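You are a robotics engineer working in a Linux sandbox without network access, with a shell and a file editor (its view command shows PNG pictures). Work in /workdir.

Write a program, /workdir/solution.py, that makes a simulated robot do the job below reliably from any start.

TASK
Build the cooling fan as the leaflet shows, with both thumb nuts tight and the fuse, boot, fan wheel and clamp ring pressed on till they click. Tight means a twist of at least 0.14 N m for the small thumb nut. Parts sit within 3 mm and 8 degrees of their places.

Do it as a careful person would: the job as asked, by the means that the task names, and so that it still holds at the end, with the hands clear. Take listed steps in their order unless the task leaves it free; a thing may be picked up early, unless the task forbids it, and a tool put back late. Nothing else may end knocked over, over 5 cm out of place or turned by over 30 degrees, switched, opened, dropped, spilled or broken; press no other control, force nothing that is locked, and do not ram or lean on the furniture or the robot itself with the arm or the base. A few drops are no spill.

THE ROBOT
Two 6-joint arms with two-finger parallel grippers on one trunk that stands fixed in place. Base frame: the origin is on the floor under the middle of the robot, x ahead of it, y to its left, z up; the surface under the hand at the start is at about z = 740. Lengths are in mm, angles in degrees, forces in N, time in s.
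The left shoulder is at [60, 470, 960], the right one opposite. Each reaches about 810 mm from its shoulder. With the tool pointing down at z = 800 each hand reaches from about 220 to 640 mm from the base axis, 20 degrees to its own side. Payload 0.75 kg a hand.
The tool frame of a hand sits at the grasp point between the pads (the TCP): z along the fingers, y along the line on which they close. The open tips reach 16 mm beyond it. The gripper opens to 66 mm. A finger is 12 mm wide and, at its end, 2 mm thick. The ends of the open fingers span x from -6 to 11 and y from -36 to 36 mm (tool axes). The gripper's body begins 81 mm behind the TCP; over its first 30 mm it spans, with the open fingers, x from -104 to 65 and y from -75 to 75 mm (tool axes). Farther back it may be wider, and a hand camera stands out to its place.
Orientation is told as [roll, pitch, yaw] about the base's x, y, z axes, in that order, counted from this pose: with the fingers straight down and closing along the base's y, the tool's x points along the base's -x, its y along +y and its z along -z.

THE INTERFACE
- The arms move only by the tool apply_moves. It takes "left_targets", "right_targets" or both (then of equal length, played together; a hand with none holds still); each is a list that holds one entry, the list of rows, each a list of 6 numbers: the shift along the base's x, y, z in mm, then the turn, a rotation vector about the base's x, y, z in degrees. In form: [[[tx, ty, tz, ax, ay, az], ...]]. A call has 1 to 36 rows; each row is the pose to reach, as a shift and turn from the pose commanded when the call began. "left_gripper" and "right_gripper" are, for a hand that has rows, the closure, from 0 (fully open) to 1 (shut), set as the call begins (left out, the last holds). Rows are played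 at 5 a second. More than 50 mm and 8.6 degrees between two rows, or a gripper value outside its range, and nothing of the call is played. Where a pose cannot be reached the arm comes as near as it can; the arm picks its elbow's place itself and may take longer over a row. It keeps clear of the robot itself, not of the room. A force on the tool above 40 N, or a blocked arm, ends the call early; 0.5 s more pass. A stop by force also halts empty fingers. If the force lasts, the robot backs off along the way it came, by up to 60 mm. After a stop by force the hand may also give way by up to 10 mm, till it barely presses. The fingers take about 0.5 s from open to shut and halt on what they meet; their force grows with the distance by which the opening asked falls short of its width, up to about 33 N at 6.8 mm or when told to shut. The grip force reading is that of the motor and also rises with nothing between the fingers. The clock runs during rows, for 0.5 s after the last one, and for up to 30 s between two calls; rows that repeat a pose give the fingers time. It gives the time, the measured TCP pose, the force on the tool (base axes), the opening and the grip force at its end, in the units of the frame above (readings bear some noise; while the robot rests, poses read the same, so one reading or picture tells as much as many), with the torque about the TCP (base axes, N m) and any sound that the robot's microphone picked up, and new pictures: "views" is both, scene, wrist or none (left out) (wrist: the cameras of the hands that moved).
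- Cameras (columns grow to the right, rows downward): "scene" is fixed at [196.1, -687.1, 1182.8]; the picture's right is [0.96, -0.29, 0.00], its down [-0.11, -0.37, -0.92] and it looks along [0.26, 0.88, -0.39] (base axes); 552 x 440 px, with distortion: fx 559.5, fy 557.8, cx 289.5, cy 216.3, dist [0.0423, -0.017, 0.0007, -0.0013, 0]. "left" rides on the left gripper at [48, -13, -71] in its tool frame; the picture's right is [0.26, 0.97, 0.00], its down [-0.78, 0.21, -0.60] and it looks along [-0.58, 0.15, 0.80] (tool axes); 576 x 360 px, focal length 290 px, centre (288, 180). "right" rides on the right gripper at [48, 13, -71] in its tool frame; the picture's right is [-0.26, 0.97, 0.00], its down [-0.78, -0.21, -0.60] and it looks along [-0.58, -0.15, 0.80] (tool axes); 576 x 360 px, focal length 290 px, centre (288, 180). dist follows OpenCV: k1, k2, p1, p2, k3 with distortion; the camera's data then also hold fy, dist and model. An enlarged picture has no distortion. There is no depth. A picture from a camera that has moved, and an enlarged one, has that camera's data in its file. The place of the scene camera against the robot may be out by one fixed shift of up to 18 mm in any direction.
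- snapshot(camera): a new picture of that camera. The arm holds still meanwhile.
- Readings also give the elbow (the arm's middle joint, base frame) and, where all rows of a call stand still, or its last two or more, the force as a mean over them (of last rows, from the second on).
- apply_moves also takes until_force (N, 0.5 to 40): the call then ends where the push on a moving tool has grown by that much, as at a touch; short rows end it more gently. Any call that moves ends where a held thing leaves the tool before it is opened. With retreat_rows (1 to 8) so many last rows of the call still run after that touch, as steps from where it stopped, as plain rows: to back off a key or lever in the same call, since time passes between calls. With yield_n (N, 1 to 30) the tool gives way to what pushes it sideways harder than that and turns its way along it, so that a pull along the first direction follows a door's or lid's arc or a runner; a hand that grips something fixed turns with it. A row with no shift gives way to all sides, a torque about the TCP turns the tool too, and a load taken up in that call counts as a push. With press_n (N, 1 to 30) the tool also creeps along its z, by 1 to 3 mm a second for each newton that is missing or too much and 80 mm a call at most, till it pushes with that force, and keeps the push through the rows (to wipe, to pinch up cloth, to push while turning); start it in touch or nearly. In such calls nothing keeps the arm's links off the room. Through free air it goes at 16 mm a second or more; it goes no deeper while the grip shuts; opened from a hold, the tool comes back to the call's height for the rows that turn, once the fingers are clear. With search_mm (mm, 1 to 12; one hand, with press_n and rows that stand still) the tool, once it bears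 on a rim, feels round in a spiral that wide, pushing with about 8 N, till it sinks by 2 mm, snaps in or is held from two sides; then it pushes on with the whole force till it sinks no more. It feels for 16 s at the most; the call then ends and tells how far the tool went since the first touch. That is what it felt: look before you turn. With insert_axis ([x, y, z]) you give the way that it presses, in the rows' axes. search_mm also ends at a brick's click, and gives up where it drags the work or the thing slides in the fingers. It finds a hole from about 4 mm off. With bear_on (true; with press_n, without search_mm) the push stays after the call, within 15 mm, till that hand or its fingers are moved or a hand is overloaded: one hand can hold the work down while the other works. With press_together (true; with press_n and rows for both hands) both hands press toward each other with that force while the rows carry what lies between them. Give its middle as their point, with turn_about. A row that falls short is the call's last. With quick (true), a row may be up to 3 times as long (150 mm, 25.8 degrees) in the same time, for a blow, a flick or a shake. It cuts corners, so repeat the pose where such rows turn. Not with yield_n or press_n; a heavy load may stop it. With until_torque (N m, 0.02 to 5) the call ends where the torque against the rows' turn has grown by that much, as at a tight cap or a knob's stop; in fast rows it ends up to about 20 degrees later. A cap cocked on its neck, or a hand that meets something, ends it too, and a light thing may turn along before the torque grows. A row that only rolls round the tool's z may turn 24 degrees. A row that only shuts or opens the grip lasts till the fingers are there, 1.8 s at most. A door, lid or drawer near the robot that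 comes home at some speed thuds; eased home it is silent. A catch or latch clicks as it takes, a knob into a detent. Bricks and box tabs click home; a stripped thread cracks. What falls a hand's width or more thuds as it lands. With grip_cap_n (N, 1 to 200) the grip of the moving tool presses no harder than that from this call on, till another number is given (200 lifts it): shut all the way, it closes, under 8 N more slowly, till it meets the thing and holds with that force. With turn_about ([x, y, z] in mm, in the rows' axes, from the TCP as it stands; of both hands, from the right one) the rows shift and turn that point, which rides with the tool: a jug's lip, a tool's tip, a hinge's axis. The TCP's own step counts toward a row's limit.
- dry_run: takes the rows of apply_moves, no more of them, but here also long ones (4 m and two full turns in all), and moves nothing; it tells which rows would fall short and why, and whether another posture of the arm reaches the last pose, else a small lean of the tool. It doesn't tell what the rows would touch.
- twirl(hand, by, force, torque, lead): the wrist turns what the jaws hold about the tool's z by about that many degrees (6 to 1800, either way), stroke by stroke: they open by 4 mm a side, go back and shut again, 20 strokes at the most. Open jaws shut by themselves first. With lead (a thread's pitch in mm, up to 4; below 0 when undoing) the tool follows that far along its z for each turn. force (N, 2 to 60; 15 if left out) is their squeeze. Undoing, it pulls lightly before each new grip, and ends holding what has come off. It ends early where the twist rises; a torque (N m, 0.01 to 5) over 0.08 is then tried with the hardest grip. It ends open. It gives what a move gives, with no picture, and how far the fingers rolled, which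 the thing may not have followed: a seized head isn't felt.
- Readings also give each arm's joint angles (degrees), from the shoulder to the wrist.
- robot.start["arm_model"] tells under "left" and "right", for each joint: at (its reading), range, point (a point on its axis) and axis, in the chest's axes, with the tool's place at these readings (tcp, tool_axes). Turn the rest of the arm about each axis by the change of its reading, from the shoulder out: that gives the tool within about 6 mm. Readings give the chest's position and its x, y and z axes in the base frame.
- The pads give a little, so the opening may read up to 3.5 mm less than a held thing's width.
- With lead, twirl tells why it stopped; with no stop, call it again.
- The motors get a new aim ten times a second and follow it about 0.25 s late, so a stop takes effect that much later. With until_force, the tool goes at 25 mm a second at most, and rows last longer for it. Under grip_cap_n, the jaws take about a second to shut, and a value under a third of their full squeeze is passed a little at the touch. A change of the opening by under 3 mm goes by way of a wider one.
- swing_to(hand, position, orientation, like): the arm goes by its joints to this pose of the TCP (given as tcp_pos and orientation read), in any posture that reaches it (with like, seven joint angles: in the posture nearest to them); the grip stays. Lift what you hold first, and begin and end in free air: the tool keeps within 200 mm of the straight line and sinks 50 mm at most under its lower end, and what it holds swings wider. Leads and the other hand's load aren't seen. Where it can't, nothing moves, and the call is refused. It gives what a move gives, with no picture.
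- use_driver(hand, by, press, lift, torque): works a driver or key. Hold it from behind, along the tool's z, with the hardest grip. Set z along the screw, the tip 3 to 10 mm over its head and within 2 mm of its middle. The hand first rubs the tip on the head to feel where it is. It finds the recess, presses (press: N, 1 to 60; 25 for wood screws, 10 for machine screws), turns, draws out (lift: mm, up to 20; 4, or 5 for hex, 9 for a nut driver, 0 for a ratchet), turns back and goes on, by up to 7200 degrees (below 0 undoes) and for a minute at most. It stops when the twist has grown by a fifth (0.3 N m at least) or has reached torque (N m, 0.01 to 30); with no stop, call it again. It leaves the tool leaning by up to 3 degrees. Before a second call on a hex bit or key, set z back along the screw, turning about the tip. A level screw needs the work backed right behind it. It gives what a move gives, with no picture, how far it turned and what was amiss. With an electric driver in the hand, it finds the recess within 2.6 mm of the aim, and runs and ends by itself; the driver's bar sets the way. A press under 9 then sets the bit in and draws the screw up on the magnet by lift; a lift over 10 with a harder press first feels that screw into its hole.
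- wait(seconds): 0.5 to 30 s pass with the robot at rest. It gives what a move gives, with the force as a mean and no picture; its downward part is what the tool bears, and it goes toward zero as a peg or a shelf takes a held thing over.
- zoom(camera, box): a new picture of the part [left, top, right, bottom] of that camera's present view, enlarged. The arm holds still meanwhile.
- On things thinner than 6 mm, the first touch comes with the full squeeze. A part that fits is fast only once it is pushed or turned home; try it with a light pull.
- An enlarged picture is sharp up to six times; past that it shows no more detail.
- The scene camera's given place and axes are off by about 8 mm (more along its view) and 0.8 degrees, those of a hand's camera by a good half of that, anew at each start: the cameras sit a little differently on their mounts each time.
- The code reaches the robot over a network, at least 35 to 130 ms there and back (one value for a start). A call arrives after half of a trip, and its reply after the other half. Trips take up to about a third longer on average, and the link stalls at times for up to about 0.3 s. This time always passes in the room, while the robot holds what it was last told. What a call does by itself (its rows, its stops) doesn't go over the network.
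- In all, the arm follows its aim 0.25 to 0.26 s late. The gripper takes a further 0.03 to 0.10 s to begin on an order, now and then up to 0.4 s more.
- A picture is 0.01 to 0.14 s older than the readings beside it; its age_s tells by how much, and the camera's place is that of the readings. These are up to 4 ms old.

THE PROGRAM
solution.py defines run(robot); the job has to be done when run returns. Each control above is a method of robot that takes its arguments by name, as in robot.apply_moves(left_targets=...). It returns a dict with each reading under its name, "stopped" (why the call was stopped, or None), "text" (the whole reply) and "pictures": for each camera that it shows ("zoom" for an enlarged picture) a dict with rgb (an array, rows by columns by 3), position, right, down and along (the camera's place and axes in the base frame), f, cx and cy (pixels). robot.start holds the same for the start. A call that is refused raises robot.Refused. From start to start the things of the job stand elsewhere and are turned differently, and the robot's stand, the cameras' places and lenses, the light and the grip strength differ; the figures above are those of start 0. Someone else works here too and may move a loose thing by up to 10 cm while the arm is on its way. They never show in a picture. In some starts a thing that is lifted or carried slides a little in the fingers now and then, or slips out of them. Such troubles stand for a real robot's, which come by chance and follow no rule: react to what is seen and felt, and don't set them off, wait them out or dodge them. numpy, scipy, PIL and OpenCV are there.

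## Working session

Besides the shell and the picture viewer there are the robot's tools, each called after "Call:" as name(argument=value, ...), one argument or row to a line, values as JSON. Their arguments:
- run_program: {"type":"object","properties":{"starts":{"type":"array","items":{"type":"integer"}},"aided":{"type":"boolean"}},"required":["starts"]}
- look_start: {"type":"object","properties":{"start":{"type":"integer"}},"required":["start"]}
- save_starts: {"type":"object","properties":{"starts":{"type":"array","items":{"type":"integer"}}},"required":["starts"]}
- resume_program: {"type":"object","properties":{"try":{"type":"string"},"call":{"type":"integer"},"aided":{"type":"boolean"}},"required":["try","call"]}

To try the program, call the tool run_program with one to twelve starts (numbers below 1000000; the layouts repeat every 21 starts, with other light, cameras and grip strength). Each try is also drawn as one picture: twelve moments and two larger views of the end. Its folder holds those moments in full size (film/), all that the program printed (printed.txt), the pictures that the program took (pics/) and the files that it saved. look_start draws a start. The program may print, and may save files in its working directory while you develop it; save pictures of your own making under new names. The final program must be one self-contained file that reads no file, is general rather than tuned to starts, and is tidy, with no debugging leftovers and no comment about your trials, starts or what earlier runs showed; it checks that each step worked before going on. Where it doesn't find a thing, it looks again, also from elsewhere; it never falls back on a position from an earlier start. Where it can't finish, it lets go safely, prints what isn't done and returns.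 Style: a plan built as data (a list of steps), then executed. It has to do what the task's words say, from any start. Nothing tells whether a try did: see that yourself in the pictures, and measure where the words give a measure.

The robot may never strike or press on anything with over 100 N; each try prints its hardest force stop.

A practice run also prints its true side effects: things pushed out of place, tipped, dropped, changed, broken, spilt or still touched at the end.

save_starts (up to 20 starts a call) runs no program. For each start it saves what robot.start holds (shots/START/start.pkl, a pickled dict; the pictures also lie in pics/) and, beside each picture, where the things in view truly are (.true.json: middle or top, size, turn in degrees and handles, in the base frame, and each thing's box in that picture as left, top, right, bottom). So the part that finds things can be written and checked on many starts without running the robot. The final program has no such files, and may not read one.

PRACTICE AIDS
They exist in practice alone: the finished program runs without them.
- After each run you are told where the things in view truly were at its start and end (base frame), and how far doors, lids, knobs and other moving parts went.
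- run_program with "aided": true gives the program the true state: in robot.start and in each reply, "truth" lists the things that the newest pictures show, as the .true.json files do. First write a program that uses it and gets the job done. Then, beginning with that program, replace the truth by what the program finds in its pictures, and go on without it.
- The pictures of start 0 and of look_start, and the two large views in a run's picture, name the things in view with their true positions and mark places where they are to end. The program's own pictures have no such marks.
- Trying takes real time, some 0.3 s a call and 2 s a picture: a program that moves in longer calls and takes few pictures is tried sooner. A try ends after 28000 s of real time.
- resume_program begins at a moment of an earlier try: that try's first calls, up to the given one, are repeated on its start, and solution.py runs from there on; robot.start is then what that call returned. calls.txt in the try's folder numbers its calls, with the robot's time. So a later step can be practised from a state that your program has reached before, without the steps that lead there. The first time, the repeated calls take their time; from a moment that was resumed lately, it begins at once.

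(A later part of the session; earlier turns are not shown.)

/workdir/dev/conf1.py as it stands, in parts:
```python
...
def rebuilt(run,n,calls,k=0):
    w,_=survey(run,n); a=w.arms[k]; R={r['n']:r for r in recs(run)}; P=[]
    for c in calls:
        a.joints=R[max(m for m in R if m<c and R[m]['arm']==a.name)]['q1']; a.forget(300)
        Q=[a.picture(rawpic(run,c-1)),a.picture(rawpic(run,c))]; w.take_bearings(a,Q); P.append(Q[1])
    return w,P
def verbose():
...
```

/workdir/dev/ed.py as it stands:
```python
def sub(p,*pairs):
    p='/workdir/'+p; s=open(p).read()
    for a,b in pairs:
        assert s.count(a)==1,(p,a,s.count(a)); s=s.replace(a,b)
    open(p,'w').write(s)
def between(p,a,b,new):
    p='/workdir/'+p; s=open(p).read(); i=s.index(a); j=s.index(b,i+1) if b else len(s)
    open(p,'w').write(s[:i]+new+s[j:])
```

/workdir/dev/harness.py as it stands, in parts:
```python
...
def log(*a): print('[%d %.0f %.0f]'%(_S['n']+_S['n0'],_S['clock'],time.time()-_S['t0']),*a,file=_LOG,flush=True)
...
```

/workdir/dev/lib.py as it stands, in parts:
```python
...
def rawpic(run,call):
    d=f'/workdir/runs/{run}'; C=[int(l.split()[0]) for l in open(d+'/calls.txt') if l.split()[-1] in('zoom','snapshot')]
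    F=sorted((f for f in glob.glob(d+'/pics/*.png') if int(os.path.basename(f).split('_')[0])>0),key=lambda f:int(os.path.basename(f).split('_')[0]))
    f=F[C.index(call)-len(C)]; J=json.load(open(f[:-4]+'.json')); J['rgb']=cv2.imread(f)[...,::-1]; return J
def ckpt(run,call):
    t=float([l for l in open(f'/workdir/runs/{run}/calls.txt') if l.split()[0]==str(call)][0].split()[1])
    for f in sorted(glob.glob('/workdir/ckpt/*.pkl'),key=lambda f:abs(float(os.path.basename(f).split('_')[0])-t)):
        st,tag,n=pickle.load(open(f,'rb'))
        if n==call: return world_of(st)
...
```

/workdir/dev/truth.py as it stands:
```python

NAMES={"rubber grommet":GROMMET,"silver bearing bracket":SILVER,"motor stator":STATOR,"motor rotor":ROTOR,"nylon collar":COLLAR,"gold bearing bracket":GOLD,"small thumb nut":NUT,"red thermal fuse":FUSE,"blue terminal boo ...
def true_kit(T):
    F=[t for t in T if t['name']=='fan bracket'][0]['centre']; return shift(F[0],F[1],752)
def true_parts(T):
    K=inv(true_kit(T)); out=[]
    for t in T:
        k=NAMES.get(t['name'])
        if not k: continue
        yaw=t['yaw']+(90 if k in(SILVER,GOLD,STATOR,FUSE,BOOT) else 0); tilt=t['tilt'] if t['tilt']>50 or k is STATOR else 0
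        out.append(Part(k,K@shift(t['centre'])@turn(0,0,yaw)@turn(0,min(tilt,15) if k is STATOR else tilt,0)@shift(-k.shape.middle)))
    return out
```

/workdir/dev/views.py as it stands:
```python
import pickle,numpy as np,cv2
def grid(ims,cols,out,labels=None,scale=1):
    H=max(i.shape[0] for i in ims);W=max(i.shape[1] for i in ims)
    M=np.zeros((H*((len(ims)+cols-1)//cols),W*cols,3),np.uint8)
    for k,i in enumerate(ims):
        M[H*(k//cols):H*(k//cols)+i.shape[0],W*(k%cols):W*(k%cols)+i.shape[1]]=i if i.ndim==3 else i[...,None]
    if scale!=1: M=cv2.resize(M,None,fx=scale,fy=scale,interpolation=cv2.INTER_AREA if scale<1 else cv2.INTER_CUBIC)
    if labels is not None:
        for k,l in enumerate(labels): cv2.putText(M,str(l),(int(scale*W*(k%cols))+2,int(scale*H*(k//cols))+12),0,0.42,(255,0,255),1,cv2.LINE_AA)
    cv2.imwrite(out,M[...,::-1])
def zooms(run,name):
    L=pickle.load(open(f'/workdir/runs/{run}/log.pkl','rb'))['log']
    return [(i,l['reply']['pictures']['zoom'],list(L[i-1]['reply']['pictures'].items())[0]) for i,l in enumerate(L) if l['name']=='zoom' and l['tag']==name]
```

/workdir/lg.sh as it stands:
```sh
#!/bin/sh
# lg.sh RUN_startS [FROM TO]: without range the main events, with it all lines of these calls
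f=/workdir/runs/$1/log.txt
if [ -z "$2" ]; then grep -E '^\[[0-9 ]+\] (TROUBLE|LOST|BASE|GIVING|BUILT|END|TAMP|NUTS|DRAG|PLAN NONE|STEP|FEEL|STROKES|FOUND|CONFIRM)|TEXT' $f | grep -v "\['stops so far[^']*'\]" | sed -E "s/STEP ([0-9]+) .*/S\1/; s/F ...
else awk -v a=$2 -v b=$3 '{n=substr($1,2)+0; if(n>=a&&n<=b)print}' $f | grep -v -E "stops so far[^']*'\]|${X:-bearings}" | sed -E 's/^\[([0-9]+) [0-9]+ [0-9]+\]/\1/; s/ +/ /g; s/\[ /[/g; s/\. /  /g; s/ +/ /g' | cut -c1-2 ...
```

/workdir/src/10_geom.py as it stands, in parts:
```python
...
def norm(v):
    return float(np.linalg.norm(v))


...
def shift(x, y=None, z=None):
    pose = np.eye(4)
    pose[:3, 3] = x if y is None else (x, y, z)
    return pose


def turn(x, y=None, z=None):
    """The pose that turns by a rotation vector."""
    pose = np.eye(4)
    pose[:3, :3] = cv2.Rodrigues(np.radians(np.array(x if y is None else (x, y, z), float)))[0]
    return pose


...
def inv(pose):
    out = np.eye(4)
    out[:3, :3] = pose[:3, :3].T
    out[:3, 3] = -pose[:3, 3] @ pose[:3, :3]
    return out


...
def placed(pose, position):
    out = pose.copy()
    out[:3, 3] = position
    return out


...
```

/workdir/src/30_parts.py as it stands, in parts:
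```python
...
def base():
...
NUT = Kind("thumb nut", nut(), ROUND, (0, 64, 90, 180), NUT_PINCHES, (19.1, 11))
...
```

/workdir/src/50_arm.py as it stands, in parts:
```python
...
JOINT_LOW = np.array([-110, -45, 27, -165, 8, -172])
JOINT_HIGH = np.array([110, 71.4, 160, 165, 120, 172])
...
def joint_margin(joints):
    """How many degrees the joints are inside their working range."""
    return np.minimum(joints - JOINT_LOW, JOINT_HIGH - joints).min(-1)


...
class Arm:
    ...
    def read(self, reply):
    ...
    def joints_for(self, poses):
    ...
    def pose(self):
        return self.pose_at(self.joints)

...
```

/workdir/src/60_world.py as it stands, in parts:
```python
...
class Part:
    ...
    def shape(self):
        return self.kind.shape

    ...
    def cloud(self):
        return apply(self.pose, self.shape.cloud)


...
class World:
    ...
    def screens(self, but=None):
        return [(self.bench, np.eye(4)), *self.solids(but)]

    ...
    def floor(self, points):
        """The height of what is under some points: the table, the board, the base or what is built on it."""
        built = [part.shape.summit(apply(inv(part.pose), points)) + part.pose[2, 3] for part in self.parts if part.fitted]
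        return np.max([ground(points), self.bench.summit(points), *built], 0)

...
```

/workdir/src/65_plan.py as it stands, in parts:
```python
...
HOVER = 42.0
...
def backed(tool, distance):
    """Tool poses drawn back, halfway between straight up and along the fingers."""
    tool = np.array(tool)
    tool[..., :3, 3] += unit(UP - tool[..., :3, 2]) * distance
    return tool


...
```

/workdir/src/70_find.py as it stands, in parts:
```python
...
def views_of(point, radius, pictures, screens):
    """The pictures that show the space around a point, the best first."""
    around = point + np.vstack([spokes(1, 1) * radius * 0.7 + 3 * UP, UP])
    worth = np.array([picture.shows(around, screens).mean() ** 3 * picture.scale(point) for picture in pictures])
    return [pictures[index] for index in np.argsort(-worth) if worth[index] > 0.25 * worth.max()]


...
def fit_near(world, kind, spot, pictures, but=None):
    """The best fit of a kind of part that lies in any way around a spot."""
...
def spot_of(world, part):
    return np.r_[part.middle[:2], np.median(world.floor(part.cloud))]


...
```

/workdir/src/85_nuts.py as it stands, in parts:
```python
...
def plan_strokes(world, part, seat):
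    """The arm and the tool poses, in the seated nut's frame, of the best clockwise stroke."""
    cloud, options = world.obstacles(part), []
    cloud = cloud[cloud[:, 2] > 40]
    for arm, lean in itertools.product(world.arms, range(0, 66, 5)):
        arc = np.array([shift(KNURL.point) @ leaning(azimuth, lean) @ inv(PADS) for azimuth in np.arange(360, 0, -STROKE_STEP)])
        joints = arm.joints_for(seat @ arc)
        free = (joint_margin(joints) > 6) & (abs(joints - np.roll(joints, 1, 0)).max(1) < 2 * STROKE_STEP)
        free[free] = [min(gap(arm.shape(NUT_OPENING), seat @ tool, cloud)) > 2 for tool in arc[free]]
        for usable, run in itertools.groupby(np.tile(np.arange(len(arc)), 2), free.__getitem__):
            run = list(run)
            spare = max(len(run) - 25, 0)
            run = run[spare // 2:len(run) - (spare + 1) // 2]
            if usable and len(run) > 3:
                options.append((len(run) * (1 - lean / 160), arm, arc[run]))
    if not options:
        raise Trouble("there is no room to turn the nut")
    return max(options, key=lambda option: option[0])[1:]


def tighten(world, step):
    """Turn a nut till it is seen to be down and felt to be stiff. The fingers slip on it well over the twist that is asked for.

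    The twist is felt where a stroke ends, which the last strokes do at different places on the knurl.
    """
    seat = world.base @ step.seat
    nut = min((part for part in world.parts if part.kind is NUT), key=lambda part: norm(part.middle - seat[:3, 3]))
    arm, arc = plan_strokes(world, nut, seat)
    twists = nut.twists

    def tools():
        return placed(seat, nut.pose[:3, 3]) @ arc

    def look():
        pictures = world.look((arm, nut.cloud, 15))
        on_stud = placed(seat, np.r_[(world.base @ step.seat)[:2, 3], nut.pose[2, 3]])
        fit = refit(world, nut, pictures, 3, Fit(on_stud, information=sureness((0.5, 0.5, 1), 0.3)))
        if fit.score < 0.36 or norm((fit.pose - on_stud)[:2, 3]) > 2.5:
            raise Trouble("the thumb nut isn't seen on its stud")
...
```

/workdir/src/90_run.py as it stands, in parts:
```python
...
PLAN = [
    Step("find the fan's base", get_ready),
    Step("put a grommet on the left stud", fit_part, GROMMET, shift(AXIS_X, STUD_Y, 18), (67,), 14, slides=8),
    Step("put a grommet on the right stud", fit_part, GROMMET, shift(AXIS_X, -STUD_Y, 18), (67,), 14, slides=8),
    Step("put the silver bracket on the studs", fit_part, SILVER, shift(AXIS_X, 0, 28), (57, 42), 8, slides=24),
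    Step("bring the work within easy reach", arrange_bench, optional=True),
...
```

```bash
cd /workdir; cat src/60_world.py; cat dev/harness.py
```

```text
# ---------------------------------------------------------------------------
# What the robot knows of the bench
# ---------------------------------------------------------------------------

@dataclass(eq=False)
class Part:
    kind: Kind
    pose: np.ndarray
    information: np.ndarray = field(default_factory=lambda: sureness(4, 6))
    fitted: bool = False
    is_landmark: bool = False
    slot_seen: bool = False
    needs_new_hold: bool = False
    has_a_top: bool = False
    used_holds: list = field(default_factory=list)
    failed_grips: list = field(default_factory=list)
    vain_tries: int = 0
    tamps: int = 0
    skew_allowed: float = 6.0
    turned: float = 0.0
    twists: list = field(default_factory=list)

    @property
    def shape(self):
        return self.kind.shape

    @property
    def middle(self):
        return apply(self.pose, self.shape.middle)

    @property
    def cloud(self):
        return apply(self.pose, self.shape.cloud)


def ball_gap(first, second):
    apart = np.linalg.norm(first[:, None, :3] - second[None, :, :3], axis=2)
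    return (apart - first[:, None, 3] - second[None, :, 3]).min()


class World:
    def __init__(self, robot):
        self.robot = robot
        self.arms = left, right = Arm(robot, "left"), Arm(robot, "right")
        left.other, right.other = right, left
        self.parts, self.elusive, self.last_seen = [], [], {}
        self.base, self.assembly = np.eye(4), list(BASE.pieces)
        self.place_kit(shift(550, 0, 752))
        self.place_base(self.base)

    def place_kit(self, pose):
        """Take the kit's frame to be at this pose of the robot's base frame."""
        self.robot_base = inv(pose)
        for arm in self.arms:
            arm.shoulder = self.robot_base @ arm.stand

    def place_base(self, pose):
        """Note where the fan's base, which is loose, stands on the board."""
        for part in self.parts:
            if part.fitted:
                part.pose = pose @ inv(self.base) @ part.pose
        self.base, self.bench = pose, Shape(*BOARD.pieces, *[piece.slid(pose) for piece in BASE.pieces])
        self.fan = Shape(*[piece.slid(pose) for piece in self.assembly])
        self.landmarks = Shape(*BOARD.pieces, *self.fan.pieces)

    def build_in(self, part, seat):
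        """Note that a part is on its seat. What stays put serves as a landmark: the rotor once the gold bracket holds it."""
        part.fitted, part.pose = True, self.base @ seat
        for each in self.parts:
            if each is part and part.kind not in (ROTOR, COLLAR, NUT) or each.kind is ROTOR and part.kind is GOLD:
                each.is_landmark = True
                solid = [piece for piece in each.shape.pieces if piece.tube or piece.planes is not None]
                self.assembly += [replace(piece, skin=piece.skin[:0]).slid(inv(self.base) @ each.pose) for piece in solid]
        self.place_base(self.base)

    def pause(self, seconds=0.5):
        self.arms[0].call("wait", seconds=seconds)
        for arm in self.arms:
            if arm.part:
                arm.part.pose = arm.pose @ arm.held

    def resting(self, but=None):
        return [part for part in self.parts if part is not but and all(part is not arm.part for arm in self.arms)]

    def obstacles(self, but=None):
        return np.vstack([self.bench.cloud[self.bench.cloud[:, 2] > -1], *[part.cloud for part in self.resting(but)]])

    def solids(self, but=None):
        return [(part.shape, part.pose) for part in self.parts if part is not but]

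    def screens(self, but=None):
        return [(self.bench, np.eye(4)), *self.solids(but)]

    def holder(self, part):
        return next((arm for arm in self.arms if arm.part is part), None)

    def lose(self, part):
        self.parts.remove(part)
        self.last_seen[part.kind] = part.middle

    def mistrust(self, part):
        """Drop a part that may be something else, so that the whole bench is searched for it."""
        self.parts.remove(part)
        self.elusive.append(part)
        self.last_seen.pop(part.kind, None)

    def floor(self, points):
        """The height of what is under some points: the table, the board, the base or what is built on it."""
        built = [part.shape.summit(apply(inv(part.pose), points)) + part.pose[2, 3] for part in self.parts if part.fitted]
        return np.max([ground(points), self.bench.summit(points), *built], 0)

    def grounded(self, part):
        """What the bench tells of a loose part's pose: as it would be propped up, and as it would lie flat if it can."""
        cloud, floor = part.cloud, self.floor(part.cloud)
        height = min(cloud[:, 2].min() - TABLE, self.bench.distance(cloud).min())
        fits = [Fit(shift(0, 0, -height) @ part.pose, information=sureness((99, 99, 1.5 if height < 7 else 99), 99))]
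        if np.ptp(floor) < 1 and abs(cloud[:, 2].min() - floor[0]) < 7:
            fits.append(Fit(part.kind.laid_flat(part.pose, floor[0]), information=sureness((99, 99, 0.8), (0.1, 0.1, 99))))
        return fits

    def look(self, *requests):
        """Take pictures, each asked for as (arm, points, margin), and see from the kit in them where the hands are.

        Without points the picture is a wide one. An arm that has come some way takes a wide one in any case.
        """
        self.pause()
        taken = []
        for arm, points, margin in requests:
            wide = [arm.snapshot()] if points is None or arm.way > 40 else []
            taken.append((arm, wide + ([] if points is None else [arm.zoom(points, margin)])))
        at_base = points is not None and norm(np.mean(points, 0)[:2] - self.base[:2, 3]) < 60
        for arm, pictures in taken[::-1]:
            if at_base and len(pictures) > 1:
                self.track_base(arm, pictures[0])
        for arm, pictures in taken:
            is_sure = self.take_bearings(arm, pictures, at_base)
            if at_base and not is_sure and len(pictures) > 1:
                self.take_bearings(arm, pictures)
            if len(taken) > 1:
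                pictures[-1].slack = 0.2 if is_sure or len(pictures) == 1 and not arm.way else 1.0
        for arm, pictures in taken:
            pictures[-1].screens = arm.screens(pictures[-1].camera)
            if arm.part:
                arm.part.pose = arm.pose @ arm.held
        return [pictures[-1] for _, pictures in taken]

    def sight(self, shape, pictures, expected, doubt, screens=()):
        """Fit the board, the fan or both to some pictures, of which the first is searched if it is a wide one."""
        screens, pose = [*screens, *[(part.shape, part.pose) for part in self.parts if not part.is_landmark]], expected
        if trace(shape, pose, pictures[0], screens).spans.sum() < 350:
            return None

        def roughly(starts):
            return best_fit(refine(shape, start, pictures[:1], np.linalg.inv(4 * doubt), slop, screens, expected)
                            for start, slop in starts)

        if pictures[0].focal < 1.1 * self.arms[0].lens.focal:
            fit, spread = roughly([(pose, 1.5), (pose, 5)]), np.sqrt(np.trace(doubt[:3, :3]))
            if spread > 4 or fit.score < CLEARLY_SEEN:
                count = int(2.4 * np.sqrt(doubt[5, 5]))
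                guesses = [turn(2 * side * step * axis) @ pose for step in range(1, count + 1) for side in SIDES
                           for axis in (UP, pictures[0].camera[:3, 2])]
                slid = slide(shape, [pose, *guesses], pictures[0], 2 * spread + 5, 2.5, screens)[:2 + count]
                fit = best_fit([fit, roughly([(start, 4) for _, start in slid])])
            pose = fit.pose
        fit = refine(shape, pose, pictures, np.linalg.inv(doubt), 1.0, screens, expected)
        return fit if fit.score > 0.35 else None

    def take_bearings(self, arm, pictures, at_base=False):
        """See where a hand is from the board and the fan, or from the fan alone for work on it."""
        before = arm.pose
        for picture in pictures:
            picture.camera, picture.screens = before @ arm.mount, arm.screens(before @ arm.mount)
        fit = self.sight(self.fan if at_base else self.landmarks, pictures, np.eye(4), arm.scene_doubt())
        if fit:
            to_hand = carried(before[:3, 3])
            noise = to_hand @ np.linalg.inv(fit.information) @ to_hand.T + np.linalg.inv(sureness(0.1, 0.06))
            arm.learn(inv(fit.pose) @ before, noise)
            for picture in pictures:
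                picture.camera = inv(fit.pose) @ picture.camera
                picture.screens = arm.screens(picture.camera)
        return fit

    def track_base(self, arm, picture):
        """See in a wide picture whether the base has slid on the board. A small change is taken in only by a share."""
        known = Fit(np.eye(4), information=np.linalg.inv(arm.scene_doubt()))
        board = self.sight(BOARD, [picture], known.pose, arm.scene_doubt(), [(self.fan, known.pose)])
        if board:
            known = fused(known, replace(board, information=(board.information - known.information) / 10))
        for mm, degrees, least in ((8, 2.9, 0.42), (40, 8, 0.55)):
            sliding = np.diag([mm, mm, 0, 0, 0, degrees]) ** 2
            doubt = np.linalg.inv(known.information) + sliding
            fan = self.sight(self.fan, [picture], known.pose, doubt)
            if fan and fan.score > least:
                step = sliding @ np.linalg.solve(doubt, difference(fan.pose, known.pose))
                has_slid = norm(step) > 4
                self.place_base(nudged(np.eye(4), step * (1 if has_slid else 0.25)) @ self.base)
                arm.other.forget(100 * has_slid)
                break


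def gap(shape, pose, cloud):
    """How far a solid is from the ground and from some points."""
    own = apply(pose, shape.cloud)
    local = apply(inv(pose), cloud)
    near = local[np.linalg.norm(local - shape.middle, axis=1) < shape.radius + 20]
    return (own[:, 2] - ground(own, 1.0)).min(), min(shape.distance(near).min(initial=20.0), LEAFLET.distance(own).min() + 8)


# ---------------------------------------------------------------------------
# Going through free air
# ---------------------------------------------------------------------------

PLATFORM_EDGE = np.array([180.0, 0.0, 820.0])


def home(arm):
    return np.array([-8 * arm.side, -25, 118, 0, 70, 0], float)


def joint_path(corners, stride):
    """Joint angles along the way through some corners, starting and ending slowly."""
    corners = np.array(corners)
    marks = np.r_[0, np.cumsum(np.linalg.norm(np.diff(corners, axis=0) * (9, 7, 6, 3.5, 5, 3.5), axis=1) + 1e-6)]
    share = np.linspace(0, 1, int(1.4 * marks[-1] / stride) + 4)[1:]
    eased = share - 0.7 * np.sin(2 * np.pi * share) / (2 * np.pi)
    return np.array([np.interp(eased * marks[-1], marks, angles) for angles in corners.T]).T


def raised(arm, joints, height):
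    pose = arm.pose_at(joints)
    return np.clip(arm.joints_for(shift(0, 0, max(height - pose[2, 3], 0)) @ pose), JOINT_LOW, JOINT_HIGH)


def trunk_gap(arm, joints):
    """How far the hand is from the robot's own platform."""
    beyond = np.maximum(apply(arm.stand @ forward(joints), HAND_BALLS[:, :3]) - PLATFORM_EDGE, 0)
    return (np.hypot(beyond[:, 0], beyond[:, 2]) - HAND_BALLS[:, 3]).min()


def room_at(arm, joints, width, cloud):
    pose = arm.pose_at(joints)
    load = gap(arm.part.shape, pose @ arm.held, cloud) if arm.part else ()
    return min(*gap(arm.shape(width), pose, cloud), *load, trunk_gap(arm, joints) + 12)


def clashes(arm, path):
    others = arm.other.balls()
    least = min(25, ball_gap(arm.balls(), others) - 2)
    return any(ball_gap(arm.balls(joints), others) < least for joints in path)


def route(world, arm, goal, width):
    """The corners of a way to some joint angles that is clear of the bench, and whether the other arm is in it."""
    cloud, start, ways = world.obstacles()[::3], arm.joints, []
    ends = [(arm.pose_at(joints)[:3, 3], room_at(arm, joints, width, cloud)) for joints in (start, goal)]
    for height, back in ((-99, 0), (90, 0), (135, 0), (175, 0), (135, 0.4), (220, 0), (200, 0.6), (260, 1.0)):
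        up, down = raised(arm, start, height), raised(arm, goal, height)
        between = [joints + back * (home(arm) - joints) * (0, 1, 1, 0, 0.5, 0) for joints in np.linspace(up, down, 6)[[1, 4]]]
        corners, short = [start, up, *between, down, goal], 0
        path = joint_path(corners, 26)
        for joints in path:
            wanted = min(18, *[room - 2 + 0.3 * norm(arm.pose_at(joints)[:2, 3] - end[:2]) for end, room in ends])
            short = max(short, wanted - room_at(arm, joints, width, cloud))
            if short > 10:
                break
        else:
            clash = clashes(arm, path)
            ways.append((short + 0.5 * clash, corners, clash))
            if ways[-1][0] == 0:
                break
    if not ways:
        raise Trouble(f"the {arm.name} arm has no free way")
    return min(ways, key=lambda way: way[0])[1:]


def way_out(world, arm, plight):
    """Joint angles that lead, clear of the bench, as far out of a plight as can be. That is a function of the joint angles."""
    cloud, path = world.obstacles()[::3], [arm.joints]
    room, margin = min(room_at(arm, arm.joints, arm.width, cloud) - 1, 14), min(joint_margin(arm.joints), 0)
    lifts = (0,) if arm.is_overloaded else (0, -2, 2)
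    steps = np.array(list(itertools.product((0, -2, 2), lifts, (0, -3, 3), [0], (0, -4, 4), [0])))
    while (left := plight(path[-1])) > 0 and len(path) < 40:
        for joints in sorted(path[-1] + steps, key=plight):
            if (plight(joints) < left and joint_margin(joints) >= margin and room_at(arm, joints, arm.width, cloud) > room
                    and not clashes(arm, [joints])):
                path.append(joints)
                break
        else:
            break
    return path


def make_way(world, arm):
    """Send an arm home. If the arms are too close for that, they first edge apart."""
    for mover in (arm, arm.other, arm):
        if travel(world, arm, home(arm), insist=False):
            return
        path = way_out(world, mover, lambda joints: 120 - ball_gap(mover.balls(joints), mover.other.balls()))
        mover.follow(joint_path([mover.joints, *path], 30))
    raise Trouble("the arms are in each other's way", 2)


def take_in(world, arm):
    """Bring a load that is too far out for the shoulder nearer, by the elbow and the wrist at first."""
    path = way_out(world, arm, lambda joints: arm.drag(joints)[0][1] - MOST_SAG)
    arm.follow(joint_path([*path, path[-1] + 0.2 * (home(arm) - path[-1]) * (0, 1, 1, 0, 0, 0)], 25))


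def travel(world, arm, goal, width=None, insist=True):
    """Go to some joint angles. If the other arm is in the way it is sent home, or else nothing moves."""
    if joint_margin(goal) < -3:
        raise Trouble(f"the {arm.name} arm can't reach that far")
    if arm.drag(arm.joints)[0][1] > MOST_SAG + 0.05 and norm(difference(arm.pose_at(goal), arm.pose)) > 50:
        take_in(world, arm)
    corners, clash = route(world, arm, goal, max(arm.width, width or 0))
    if clash:
        if not insist:
            return False
        make_way(world, arm.other)
        corners, _ = route(world, arm, goal, max(arm.width, width or 0))
    arm.follow(joint_path(corners, 45 if arm.part else 105), width, quick=not arm.part)
    return True


def approach(world, arm, tools, width=None):
    """Go to the first of the tool poses of some work, with the other arm clear of all of them."""
    joints = arm.joints_for(tools)
    if min(ball_gap(arm.balls(each), arm.other.balls()) for each in joints) < 38:
        make_way(world, arm.other)
    travel(world, arm, joints[0], width)

# ======== dev harness ========
import pickle,os,time,glob,traceback
np.set_printoptions(precision=2,suppress=True,linewidth=200)
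_LOG=open('log.txt','w'); _S=dict(n=0,n0=0,clock=0,img=0,t0=time.time(),world=None,truth=[],step=0,last=None)
def log(*a): print('[%d %.0f %.0f]'%(_S['n']+_S['n0'],_S['clock'],time.time()-_S['t0']),*a,file=_LOG,flush=True)
class Abort(BaseException): pass
class Proxy:
    def __init__(s,r): s._r=r; s.start=r.start; s.Refused=r.Refused
    def __getattr__(s,k):
        f=getattr(s._r,k)
        def g(**kw):
            if os.path.exists('/tmp/abort') or os.path.exists('abort'): raise Abort()
            _S['n']+=1; t=time.time(); r=f(**kw); _S['clock']=r.get('clock',_S['clock']); kk='pic' if k in('zoom','snapshot') else 'sim'; _S[kk]=_S.get(kk,0)+time.time()-t
            if r.get('truth'): _S['truth']=r['truth']
            if k not in('zoom','snapshot'):
                extra=[l for l in r['text'].split('\n') if not l.startswith(('clock','left_','right_','chest','left joints','right joints','stops so far'))]
                if extra: log('   TEXT',k,extra)
            return r
        return g
def overlay(pic,items):
    im=(255*(pic.rgb/255.)**.7).astype(np.uint8)
    for sh,pose,col,scr in items:
        for p in trace(sh,pose,pic,scr).pixels: cv2.circle(im,(int(p[0]*16),int(p[1]*16)),12,col,-1,cv2.LINE_AA,4)
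    if im.shape[1]>576:
        c=np.clip(pic.project(items[0][1][:3,3]),(288,180),pic.size-(288,180)).astype(int); im=im[c[1]-180:c[1]+180,c[0]-288:c[0]+288]
    return im
def keep(tag,ims):
    os.makedirs('o',exist_ok=True); _S['img']+=1
    cv2.imwrite('o/%03d_%s.jpg'%(_S['img'],tag.replace(' ','_')),np.hstack(ims)[...,::-1],[1,90]); return 'o%03d'%_S['img']
def wrapf(owner,name):
    def deco(w):
        f=owner[name] if isinstance(owner,dict) else getattr(owner,name)
        g=lambda *a,**k: w(f,*a,**k)
        owner.__setitem__(name,g) if isinstance(owner,dict) else setattr(owner,name,g)
    return deco
def ps(T): return '%s tilt %.0f %s yaw %.1f'%(T[:3,3].round(1),tilt_of(T),np.degrees(T[:2,2]).round(1),heading(T[:3,0]))
def slim(p):
    q=copy.copy(p); q.smooth=None; q.fields={}; q.screens=[]; d=dict(q.__dict__); d['rgb']=cv2.imencode('.jpg',p.rgb,[1,98,cv2.IMWRITE_JPEG_SAMPLING_FACTOR,cv2.IMWRITE_JPEG_SAMPLING_FACTOR_444])[1]; return d
G=globals()
def near_truth(part,pose):
    w=_S['world']; F=[t for t in _S['truth'] if NAMES.get(t['name']) is part.kind]
    if not F or 'kit' not in _S: return ''
    mid=apply(pose,part.shape.middle); t=min(F,key=lambda t:norm(apply(_S['kit'],t['centre'])-mid))
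    return 'TRUE d%s T%d Y%d z%s'%((mid-apply(_S['kit'],t['centre'])).round(),t['tilt'],t['yaw'],np.array(t['foot_top_z'])-752)
def flush_fit():
    if _S['last']:
        world,part,pictures,b,r,st=_S['last']; _S['last']=None; scr=[(world.bench,np.eye(4))]+world.solids(part)
        o=keep(part.kind.name,[overlay(p,[(part.shape,r.pose,(255,0,255),scr),(BASE,world.base,(0,255,255),world.solids())]) for p in pictures])
        pickle.dump(dict(pics=[slim(p) for p in pictures],before=b,after=r.pose,state=st,kind=part.kind.name,part=world.parts.index(part) if part in world.parts else None),open('o/%s.pkl'%o[1:],'wb'))
        log(' refit',o,part.kind.name,'sc %.2f sh %.2f gr %.1f'%(r.score,r.share,100*r.grown),ps(r.pose),'moved',difference(part.kind.twin(r.pose,b),b).round(1),near_truth(part,r.pose))
@wrapf(G,'refit')
def _(f,world,part,pictures,reach,prior):
    b=part.pose; r=f(world,part,pictures,reach,prior); L=_S['last']
    if L and (L[1] is not part or L[2][0] is not pictures[0]): flush_fit(); L=None
    if not L or r.score>L[4].score: _S['last']=(world,part,pictures,b,r,L[5] if L else copy.deepcopy(state_of(world)))
    return r
@wrapf(Arm,'call')
def _(f,arm,*a,**k): flush_fit(); return f(arm,*a,**k)
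@wrapf(World,'take_bearings')
def _(f,world,arm,pictures,*a):
    b=arm.pose; r=f(world,arm,pictures,*a); log('  bearings',arm.name,r and '%.2f'%r.score,difference(arm.pose,b)); return r
@wrapf(World,'track_base')
def _(f,world,*a):
    b=world.base; f(world,*a)
    if norm(difference(world.base,b))>1.5: log('BASE MOVED',world.base[:2,3].round(1),'%.1f'%heading(world.base[:3,0]))
@wrapf(World,'lose')
def _(f,world,part): flush_fit(); log('LOST',part.kind.name,part.middle.round()); f(world,part)
@wrapf(Arm,'edge_toward')
def _(f,arm,goal,point,weights,touching=False,push=0):
    f(arm,goal,point,weights,touching,push); P=arm.pose@point; log('    edge',P[:3,3].round(1),difference(P,goal)[3:].round(1),'p%.0f F'%push,arm.force.round().astype(int),arm.width)
_REC=open('rec.pkl','wb')
@wrapf(Arm,'follow')
def _(f,arm,path,width=None,touching=False,strain=0.0,**k):
    b=dict(n=_S['n'],arm=arm.name,q0=arm.joints,o0=arm.ordered,path=np.array(path),touching=touching,strain=strain,part=arm.part and arm.part.kind.name)
    f(arm,path,width,touching,strain,**k); pickle.dump(dict(b,q1=arm.joints,o1=arm.ordered,w=arm.width,F=arm.force,T=arm.torque),_REC); _REC.flush()
    if k.get('quick') and width==0: log('   stroke w',arm.width,'T',arm.torque,'F',arm.force.round(),(arm.pose@PADS)[:3,3].round(1))
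@wrapf(G,'wiggle')
def _(f,arm,push):
    f(arm,push); log('    wiggle',(arm.pose@arm.held)[:3,3].round(1),'p%.0f F'%push,arm.force.round().astype(int),arm.width)
@wrapf(Arm,'glide')
def _(f,arm,goal,*a,**k):
    f(arm,goal,*a,**k); log('    glide',goal[:3,3].round(1),'miss',difference(arm.pose,goal).round(1),'F',arm.force.round())
@wrapf(Arm,'grip')
def _(f,arm,width,*a,**k):
    b=arm.pose; f(arm,width,*a,**k); log('  grip %.1f ->'%width,arm.width,arm.reply[arm.name+'_grasp_force'],'moved',difference(arm.pose,b).round(1))
@wrapf(G,'travel')
def _(f,world,arm,goal,*a,**k):
    r=f(world,arm,goal,*a,**k); log('  travel',arm.name,goal.round(),r); return r
@wrapf(G,'plan_move')
def _(f,world,part,*a,**k):
    flush_fit(); t=time.time(); m=f(world,part,*a,**k)
    if not m: log('PLAN NONE',part.kind.name,ps(part.pose)); pickle.dump(state_of(world),open('noway%d.pkl'%_S['n'],'wb')); return m
    p,q=m.start@m.hold.pose,m.end@m.hold.pose
    log('PLAN',part.kind.name,part.middle.round(),'T%.0f'%tilt_of(part.pose),m.arm.name,m.hold.pinch.point,'az %d lean %d'%(heading(p[:3,2]),180-tilt_of(p)),'->',m.end[:3,3].round(),'T%.0f'%tilt_of(m.end),'az %d lean %d'%(heading(q[:3,2]),180-tilt_of(q)),m.arm.joints_for(q).round(),m.let_go,'%.1fs'%(time.time()-t)); return m
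@wrapf(G,'find_parts')
def _(f,world,pictures,*a):
    flush_fit(); b=list(world.parts); st=copy.deepcopy(state_of(world)); f(world,pictures,*a)
    pickle.dump(dict(state=st,pics=[dict(slim(p),scr=[s[1] for s in p.screens]) for p in pictures]),open('survey%d.pkl'%_S['n'],'wb'))
    log('FOUND','; '.join('%s %s T%.0f'%(p.kind.name,p.middle.round(),tilt_of(p.pose)) for p in world.parts if p not in b),'MISSING',[k.name for k in missing(world)])
@wrapf(G,'confirm')
def _(f,world,part,alike):
    n=len(world.parts); f(world,part,alike); log('CONFIRM',part.kind.name,part.middle.round(),len(world.parts)>n,_S.get('af'))
@wrapf(G,'identify')
def _(f,*a):
    r=f(*a); _S['af']='%.2f %s'%(r[0].score,r[1].name); return r
@wrapf(G,'read_slot')
def _(f,part,pose,picture,screens):
    r=f(part,pose,picture,screens); flush_fit(); log(' slot',part.slot_seen,rotvec(r).round()); return r
@wrapf(Seating,'feel_round')
def _(f,s,h):
    b=s.miss; f(s,h); log('FEEL',b[:3].round(1),'->',s.miss.round(1),'F',s.arm.force.round())
for _n in ('check_seat','inspect','measure_load','bed_down'):
    def _w(f,*a,_n=_n,**k):
        try: r=f(*a,**k)
        finally: flush_fit()
        if r is not True and r is not np.True_: log(' '+_n,'->',r)
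        return r
    wrapf(G,_n)(_w)
@wrapf(G,'plan_tamp')
def _(f,*a):
    arm,p=f(*a); log('TAMP',arm.name,'az %d lean %d'%(heading(p[:3,2]),180-tilt_of(p))); return arm,p
def nut_yaws(world):
    r=world.robot.snapshot(camera='scene'); log('NUTS',[(round(t['centre'][1]),t['yaw'],t['foot_top_z'][0]) for t in r.get('truth') or [] if NAMES.get(t['name']) is NUT])
@wrapf(G,'plan_strokes')
def _(f,*a):
    arm,p=f(*a); log('STROKES',arm.name,len(p),'az %d..%d lean %d'%(heading(p[0][:3,2]),heading(p[-1][:3,2]),180-tilt_of(p[0]))); return arm,p
@wrapf(G,'recover')
def _(f,world):
    import sys; flush_fit(); e=sys.exc_info()[1]; log('TROUBLE',repr(e),[x.name for x in traceback.extract_tb(e.__traceback__) if x.name not in('_','<lambda>','_w')] if e else '')
    _S['troubles']=_S.get('troubles',0)+1
    if _S['troubles']>MAX_TROUBLES: raise Abort()
    f(world)
MAX_TROUBLES=14; STOP_AT=99
def state_of(w):
    return dict(base=w.robot_base,fan=w.base,parts=[(p.kind.name,{k:v for k,v in p.__dict__.items() if k not in('kind','used_holds')}) for p in w.parts],last_seen={k.name:v for k,v in w.last_seen.items()},kit=_S.get('kit'),
      arms=[({k:v for k,v in a.__dict__.items() if k not in('robot','other','part','lens','reply','pinch')},w.parts.index(a.part) if a.part in w.parts else None,a.part.kind.pinches.index(a.pinch) if a.part else None) for a in w.arms])
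def set_state(w,st):
    K={k.name:k for k in KIT}
    w.assembly=list(BASE.pieces); w.place_base(st['fan']); w.robot_base=st['base']; w.parts=[Part(K[n],**{k:v for k,v in d.items() if k in Part.__dataclass_fields__}) for n,d in st['parts']]; w.last_seen={K[k]:v for k,v in st['last_seen'].items()}
    for p in w.parts: p.is_landmark=False
    for p in sorted(w.parts,key=lambda p:list(KIT).index(p.kind)):
        if p.fitted and p.kind is not NUT: w.build_in(p,min((s.seat for s in PLAN if s.kind is p.kind),key=lambda s:norm(apply(w.base@s,p.shape.middle)-p.middle)))
    for a,(d,i,j) in zip(w.arms,st['arms']):
        a.__dict__.update(d); a.part=None if i is None else w.parts[i]; a.pinch=a.part and a.part.kind.pinches[j]
def ckey(r): return '/workdir/ckpt/%s_%s_%s.pkl'%(r['clock'],'_'.join(map(str,r['left_tcp_pos'])),'_'.join(map(str,r['right_tcp_pos'])))
def checkpoint(w,tag):
    w.pause(); os.makedirs('/workdir/ckpt',exist_ok=True); pickle.dump((state_of(w),tag,_S['n']+_S['n0']),open(ckey(w.arms[0].reply),'wb')); log(' CHECKPOINT',tag)
def restore(w):
    v=lambda f:np.array(os.path.basename(f)[:-4].split('_'),float)
    f=min(glob.glob('/workdir/ckpt/*.pkl'),key=lambda f:(max(norm(v(f)-v(ckey(w.robot.start))),.6),-os.path.getmtime(f)))
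    st,tag,_S['n0']=pickle.load(open(f,'rb')); set_state(w,st); log('RESTORED',tag,'off by %.1f'%norm(v(f)-v(ckey(w.robot.start))))
    if st['kit'] is not None: _S['kit']=st['kit']
    return tag
PROBE=False
def probe(world,step):
    seat=world.base@step.seat; nut=min((p for p in world.parts if p.kind is NUT),key=lambda p:norm(p.middle-seat[:3,3]))
    def yaw():
        c=apply(inv(world.robot_base),nut.middle); T=[t for t in world.robot.snapshot(camera=arm.name).get('truth') or [] if NAMES.get(t['name']) is NUT and norm(np.array(t['centre'][:2])-c[:2])<30]
        return round(T[0]['yaw']) if T else None
    arm,arc=plan_strokes(world,nut,seat); tools=placed(seat,nut.pose[:3,3])@arc; k=min(len(arc)-1,12); out=[]
    arm.glide(tools[0],10); arm.settle(tools[0]@PADS,PADS,1.8,2); J=arm.joints_for(tools[:k+1]); arm.follow(joint_path(J,110),NUT_OPENING,quick=True)
    y0=yaw(); arm.follow([arm.joints,arm.joints,*joint_path(J[::-1],110)],0,True,quick=True); out.append('y%s'%yaw())
    for f in np.arange(.5,k+.01,.5):
        arm.follow([[np.interp(f,np.arange(k+1),c) for c in J.T]],touching=True); out.append('%d'%round(100*arm.torque[2]))
        if f%2==0: out.append('y%s'%yaw())
    log('PROBE',arm.name,'grip %.0f'%arm.squeeze,'tight',y0,*out)
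    arm.follow([arm.joints,*joint_path(J[::-1],110)],NUT_OPENING,quick=True); arm.glide(backed(arm.pose,HOVER))
def logged(step,i):
    def action(world,s):
        if i: checkpoint(world,i)
        r=step.action(world,s)
        if step.action is tighten:
            if PROBE: probe(world,step); step.action(world,s)
            nut_yaws(world)
        return r
    return replace(step,action=action)
def dev_world(robot):
    robot=Proxy(robot)
    if robot.start['clock']>0: robot.start['pictures']=pickle.load(open('/workdir/shots/0/start.pkl','rb'))['pictures']
    w=_S['world']=World(robot)
    if robot.start['clock']>0: return w,restore(w)
    if any(t['name']=='fan bracket' for t in robot.start.get('truth') or []): _S['kit']=inv(true_kit(robot.start['truth']))
    return w,0
def dev_steps(): return PLAN
@wrapf(G,'plan_drag')
def _(f,world):
    r=f(world); log('DRAG over %.0f'%overreach(world,world.base),r[0] and r[0].name,r[1].round(),'base',world.base[:2,3].round(1),'%.1f'%heading(world.base[:3,0])); return r
def run(robot):
    w,first=dev_world(robot)
    try:
        for i,step in list(enumerate(dev_steps()))[first:STOP_AT]:
            log('STEP',i,step.task); t=carry_out(w,logged(step,i))
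            if t: log('GIVING UP',t); print('giving up',step.task,t); break
        else: log('BUILT'); print('built')
        withdraw(w)
    except Abort: print('aborted at',step.task)
    except Exception: log(traceback.format_exc()); raise
    finally: log('END sim %.0f pic %.0f cpu %.0f'%(_S.get('sim',0),_S.get('pic',0),time.process_time()))
```

```bash
cd /workdir; X='bearings|edge|wiggle|CHECKP|stroke w' N=30 ./lg.sh 047_start104 840 872; cd dev; export OMP_NUM_THREADS=1; python - <<EOF
from lib import *
import re
L=[l for l in open('/workdir/runs/047_start104/log.txt') if 'CHECKPOINT 12' in l]
n=int(L[0][1:].split()[0]); print(n)
w=ckpt('047_start104',n); step=PLAN[12]; seat=w.base@step.seat
nut=min((p for p in w.parts if p.kind is NUT),key=lambda p:norm(p.middle-seat[:3,3]))
arm,arc=plan_strokes(w,nut,seat); print(arm.name,len(arc)); T=placed(seat,nut.pose[:3,3])@arc
print(arm.joints_for(T[[0,-1]]),arm.joints_for(backed(T[[0,-1]],HOVER))); print(joint_margin(arm.joints_for(backed(T,HOVER))).round(),joint_margin(arm.joints_for(T)).round()); print(JOINT_LOW,JOINT_HIGH, inv(w.robot_base)[:3,3])
EOF
```

```text
843 refit o080 thumb nut sc 0.72 sh 0.94 gr -0.6 [-40.5 -47.8 109 ] tilt 1 [-0.6 0 ] yaw 35.2 moved [-0 0 0.1 0 -0 0 ] TRUE d[0 -1 1.] T1 Y56 z[108 128.]
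848 refit o081 thumb nut sc 0.69 sh 0.94 gr -0.7 [-41 -47.4 93.1] tilt 1 [-0.1 0.7] yaw 35.6 moved [-0.1 0 0.1 -0.1 -0.1 0 ] TRUE d[1 -0 1.] T0 Y56 z[92 111.]
858 refit o082 thumb nut sc 0.70 sh 0.93 gr -0.4 [-41 -48.5 79 ] tilt 1 [0.1 0.5] yaw 34.8 moved [0.1 -0 -0.2 0.4 -0.2 0 ] TRUE d[1 -0 1.] T0 Y53 z[79 98.]
860 grip 27.5 -> 27.5 0.0 moved [0.3 -0.2 0 -0.2 -0.2 0 ]
861 glide [-44.7 -50.5 148.6] miss [0.8 -0.2 2.2 0.3 -0.1 -0.3] F [1 0 -3.]
866 refit o083 thumb nut sc 0.69 sh 1.00 gr -0.6 [-40.9 -48.2 79 ] tilt 0 [0 0.3] yaw 36.3 moved [0.3 -0.4 0 -0.3 0 0 ] TRUE d[1 -0 1.] T0 Y53 z[79 98.]
866 check_seat -> 0.0858951519172706
866 STEP 12 tighten the right thumb nut
867 STROKES right 17 az 119..0 lean 15
868 travel left [-8 -25 118 0 70 0.] True
868 TROUBLE Trouble("the right arm can't reach that far") ['carry_out', 'action', 'tighten', 'travel']
870 STROKES right 17 az 119..0 lean 15
871 travel left [-8 -25 118 0 70 0.] True
871 TROUBLE Trouble("the right arm can't reach that far") ['carry_out', 'action', 'tighten', 'travel']
867
right 17
[[ 34.16  59.64  32.25  15.49  86.6  -76.58]
 [ 42.75  52.43  46.25 -11.52  74.66  55.63]] [[ 33.64  60.08  23.41  15.49  94.86 -74.96]
 [ 43.19  49.98  42.93 -11.28  80.4   54.81]]
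[-4.  5. 11. 16. 20. 22. 25. 26. 27. 28. 28. 27. 26. 25. 22. 20. 16.] [ 5. 11. 16. 19. 21. 22. 23. 24. 24. 24. 24. 24. 24. 23. 22. 21. 19.]
[-110  -45   27 -165    8 -172] [110.   71.4 160.  165.  120.  172. ] [566.22 -39.37 752.  ]
```

```bash
cd /workdir; python - <<EOF
exec(open('/workdir/dev/ed.py').read())
sub('src/85_nuts.py',
('''    """The arm and the tool poses, in the seated nut's frame, of the best clockwise stroke."""
''','''    """The arm and the tool poses, in the seated nut's frame, of the best clockwise stroke that hasn't failed twice."""
'''),
('''        free[free] = [min(gap''','''        free &= joint_margin(arm.joints_for(backed(seat @ arc, HOVER + 6))) > 1
        free[free] = [min(gap'''),
('''    return max(options, key=lambda option: option[0])[1:]
''','''    return sorted(options, key=lambda option: -option[0])[part.vain_tries // 2 % len(options)][1:]
'''),
('''    twists = nut.twists

''','''    twists, nut.vain_tries = nut.twists, nut.vain_tries + 1

'''))
EOF
ls runs/047_start86/*.pkl; N=60 ./lg.sh 047_start86 | tr '|' '\n' | tail -32 | cut -c1-130
```

```text
runs/047_start86/rec.pkl
runs/047_start86/survey1076.pkl
runs/047_start86/survey1190.pkl
runs/047_start86/survey1355.pkl
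runs/047_start86/survey139.pkl
runs/047_start86/survey1413.pkl
runs/047_start86/survey1537.pkl
runs/047_start86/survey1702.pkl
runs/047_start86/survey1752.pkl
runs/047_start86/survey1876.pkl
runs/047_start86/survey2041.pkl
runs/047_start86/survey537.pkl
795 LOST thumb nut [-48.  41. 137.]
847 S10
848 STROKES left 7 az -22..-67 lean 35
1017 NUTS [(3, -158.0, 826.0), (-32, 36.0, 813.0)]
1017 S11
1066 CONFIRM thumb nut [-31.   7.  74.] False 0.00 thumb nut
1076 CONFIRM thumb nut [-29.   6.  66.] False 0.00 thumb nut
1076 MISSING ['thumb nut']
1190 CONFIRM thumb nut [-31.   7.  74.] False 0.00 thumb nut
1190 MISSING ['thumb nut']
1355 CONFIRM thumb nut [-31.   8.  74.] False 0.00 thumb nut
1355 MISSING ['thumb nut']
1355 ('the thumb nut is nowhere to be seen') ['fit_part', 'search']
1405 CONFIRM thumb nut [-31.   7.  74.] False 0.00 thumb nut
1413 CONFIRM thumb nut [-56.  48.  89.] False 0.00 thumb nut
1413 MISSING ['thumb nut']
1527 CONFIRM thumb nut [-31.   8.  74.] False 0.00 thumb nut
1537 CONFIRM thumb nut [-57.  46.  88.] False 0.00 thumb nut
1537 MISSING ['thumb nut']
1702 CONFIRM thumb nut [-31.   8.  74.] False 0.00 thumb nut
1702 MISSING ['thumb nut']
1702 ('the thumb nut is nowhere to be seen') ['fit_part', 'search']
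1752 CONFIRM thumb nut [-32.   8.  74.] False 0.00 thumb nut
1752 MISSING ['thumb nut']
1866 CONFIRM thumb nut [-32.   7.  74.] False 0.00 thumb nut
1876 CONFIRM thumb nut [-30.   7.  65.] False 0.00 thumb nut
1876 MISSING ['thumb nut']
2041 CONFIRM thumb nut [-31.   8.  74.] False 0.00 thumb nut
2041 MISSING ['thumb nut']
2041 ('the thumb nut is nowhere to be seen') ['fit_part', 'search']
2042 GIVING UP the thumb nut is nowhere to be seen
```

```bash
cd /workdir; X='bearings|edge|wiggle|CHECKP|stroke w' N=14 ./lg.sh 047_start86 778 797; ls runs/047_start86/ runs/047_start86/film | head -40; cd dev; export OMP_NUM_THREADS=1; python - <<EOF
from lib import *
C=[int(l.split()[0]) for l in open('/workdir/runs/047_start86/calls.txt') if l.split()[-1]=='zoom' and 1055<int(l.split()[0])<1077]
print(C)
grid([(255*(rawpic('047_start86',c)['rgb']/255.)**.7).astype(np.uint8) for c in C[-4:]],2,'/tmp/a.png',[str(c) for c in C[-4:]],1)
EOF
```

```text
778 glide [-205 -8.1 32.5] miss [0.9 0.7 -0.3 -0.1 -0.1 0.4] F [-4 6 3.]
780 refit o081 thumb nut sc 0.79 sh 1.00 gr -0.1 [-197.8 -15.3 -11.9] tilt 0 [-0.3 0.3] yaw 37.4 moved [0.2 -0 0.2 -0.2 -0.2 -0 ] TRUE d[0 -0 1.] T0 Y85 z[-12 7.]
781 glide [-201.7 -11.3 18.7] miss [0.8 0.3 0.1 -0.3 0 -0.1] F [-4 6 2.]
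786 grip 0.0 -> 21.2 4.2 moved [0.5 0.3 0.3 0.2 -0.1 -0 ]
787 grip 0.0 -> 20.8 19.0 moved [0.3 -0.7 0.6 -0.4 0.1 0.1]
788 glide [-200.4 -12.2 25.5] miss [-0.4 -0.1 -0.5 0 -0.1 -0.2] F [4 -7 -5.]
789 glide [-200.8 -12.3 50.1] miss [0.1 1.5 -1.9 0.3 0 0.1] F [2 -4 -5.]
792 refit o082 thumb nut sc 0.78 sh 0.95 gr -0.4 [-198.6 -14.8 23.1] tilt 1 [-0.3 0.8] yaw -45.5 moved [0.4 -0.7 1 -1.1 -0.2 -0 ] TRUE d[-1 -1 1.] T0 Y86 z[22 41.]
793 PLAN thumb nut [-199 -15 33.] T1 left (0, 0, 14.8) az 111 lean 32 -> [-49 42 79.] T0 az -43 lean 33 [-42 58 40 -2 52 6.] 0.0 0.6s
794 TEXT apply_moves ['stopped in row 18 (left hand): the held thing left the tool; the commanded pose is now the measured one']
794 TROUBLE Stopped('the left arm was stopped: stopped in row 18 (left hand): the held thing left the tool; the commanded pose is now the measured one') ['carry_out', 'action', 'fit_part', 'arrive', '
795 LOST thumb nut [-48 41 137.]
797 PLAN thumb nut [-111 -325 -2.] T2 right (0, 0, 14.8) az 120 lean 38 -> [-49 42 79.] T0 az 16 lean 40 [51 55 50 -33 44 -129.] 0.0 0.9s
runs/047_start86/:
calls.txt
film
film.png
log.txt
o
pics
printed.txt
rec.pkl
solution.py
survey1076.pkl
survey1190.pkl
survey1355.pkl
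survey139.pkl
survey1413.pkl
survey1537.pkl
survey1702.pkl
survey1752.pkl
survey1876.pkl
survey2041.pkl
survey537.pkl

runs/047_start86/film:
00_0s.png
01_54s.png
02_129s.png
03_214s.png
04_344s.png
05_526s.png
06_800s.png
07_1042s.png
08_1283s.png
09_1452s.png
10_1830s.png
11_2192s.png
[1056, 1057, 1061, 1066, 1071, 1076]
```

View /tmp/a.png

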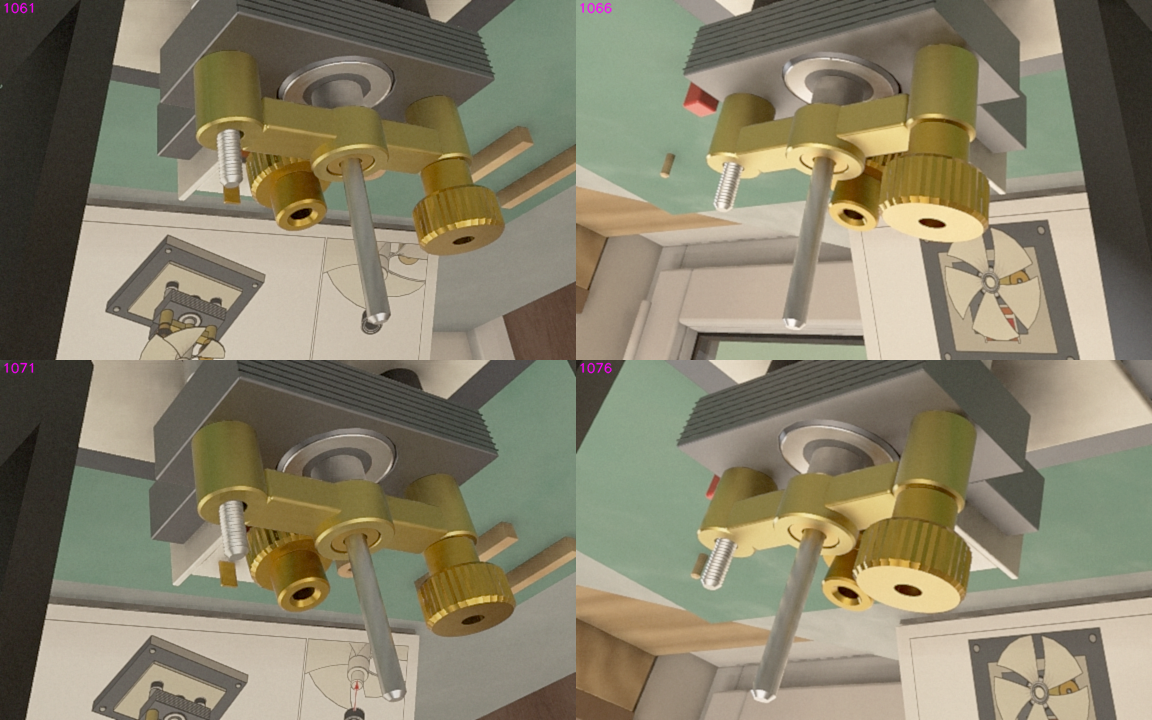

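```bash
cd /workdir/dev; export OMP_NUM_THREADS=1; python - <<EOF
from conf1 import *
run='047_start86'
print([l[:70] for l in open(f'/workdir/runs/{run}/log.txt') if 1056<int(l[1:].split()[0] if l[0]=='[' else 0)<1067 and 'travel' in l])
w,P1=rebuilt(run,1076,(1061,),1); w,P2=rebuilt(run,1076,(1066,),0)
print([(p.kind.name,p.fitted,p.is_landmark) for p in w.parts], w.base[:3,3])
verbose()
part=Part(NUT,shift(-31,7,74)@turn(180,0,0)@shift(-NUT.shape.middle))
print(spot_of(w,part),np.percentile(w.floor(part.cloud),[0,25,50,75,100]),part.cloud[:,2].min())
print(len(views_of(spot_of(w,part),NUT.shape.radius,P1+P2,w.screens())))
print(fit_near(w,NUT,spot_of(w,part),P1+P2).score)
EOF
```

```text
['[1058 1339 2003]   travel right [ 40.  42.  70.   7.  55. -13.] True\n', '[1062 1345 2009]   travel right [  8. -25. 118.   0.  70.   0.] True\n', '[1063 1347 2010]   travel left [-42.  54.  45.  -9.  71.  14.] True\n']
[('fan wheel', False, False), ('gold bracket', True, True), ('thumb nut', True, False), ('fuse', False, False), ('boot', False, False), ('grommet', True, True), ('grommet', True, True), ('clamp ring', False, False), ('silver bracket', True, True), ('rotor', True, True), ('collar', True, False), ('stator', True, True)] [-37.59  10.41   0.  ]
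[-31.   7.  56.] [18.  56.  56.  62.5 77. ] 64.44999999999999
0
0.0
```

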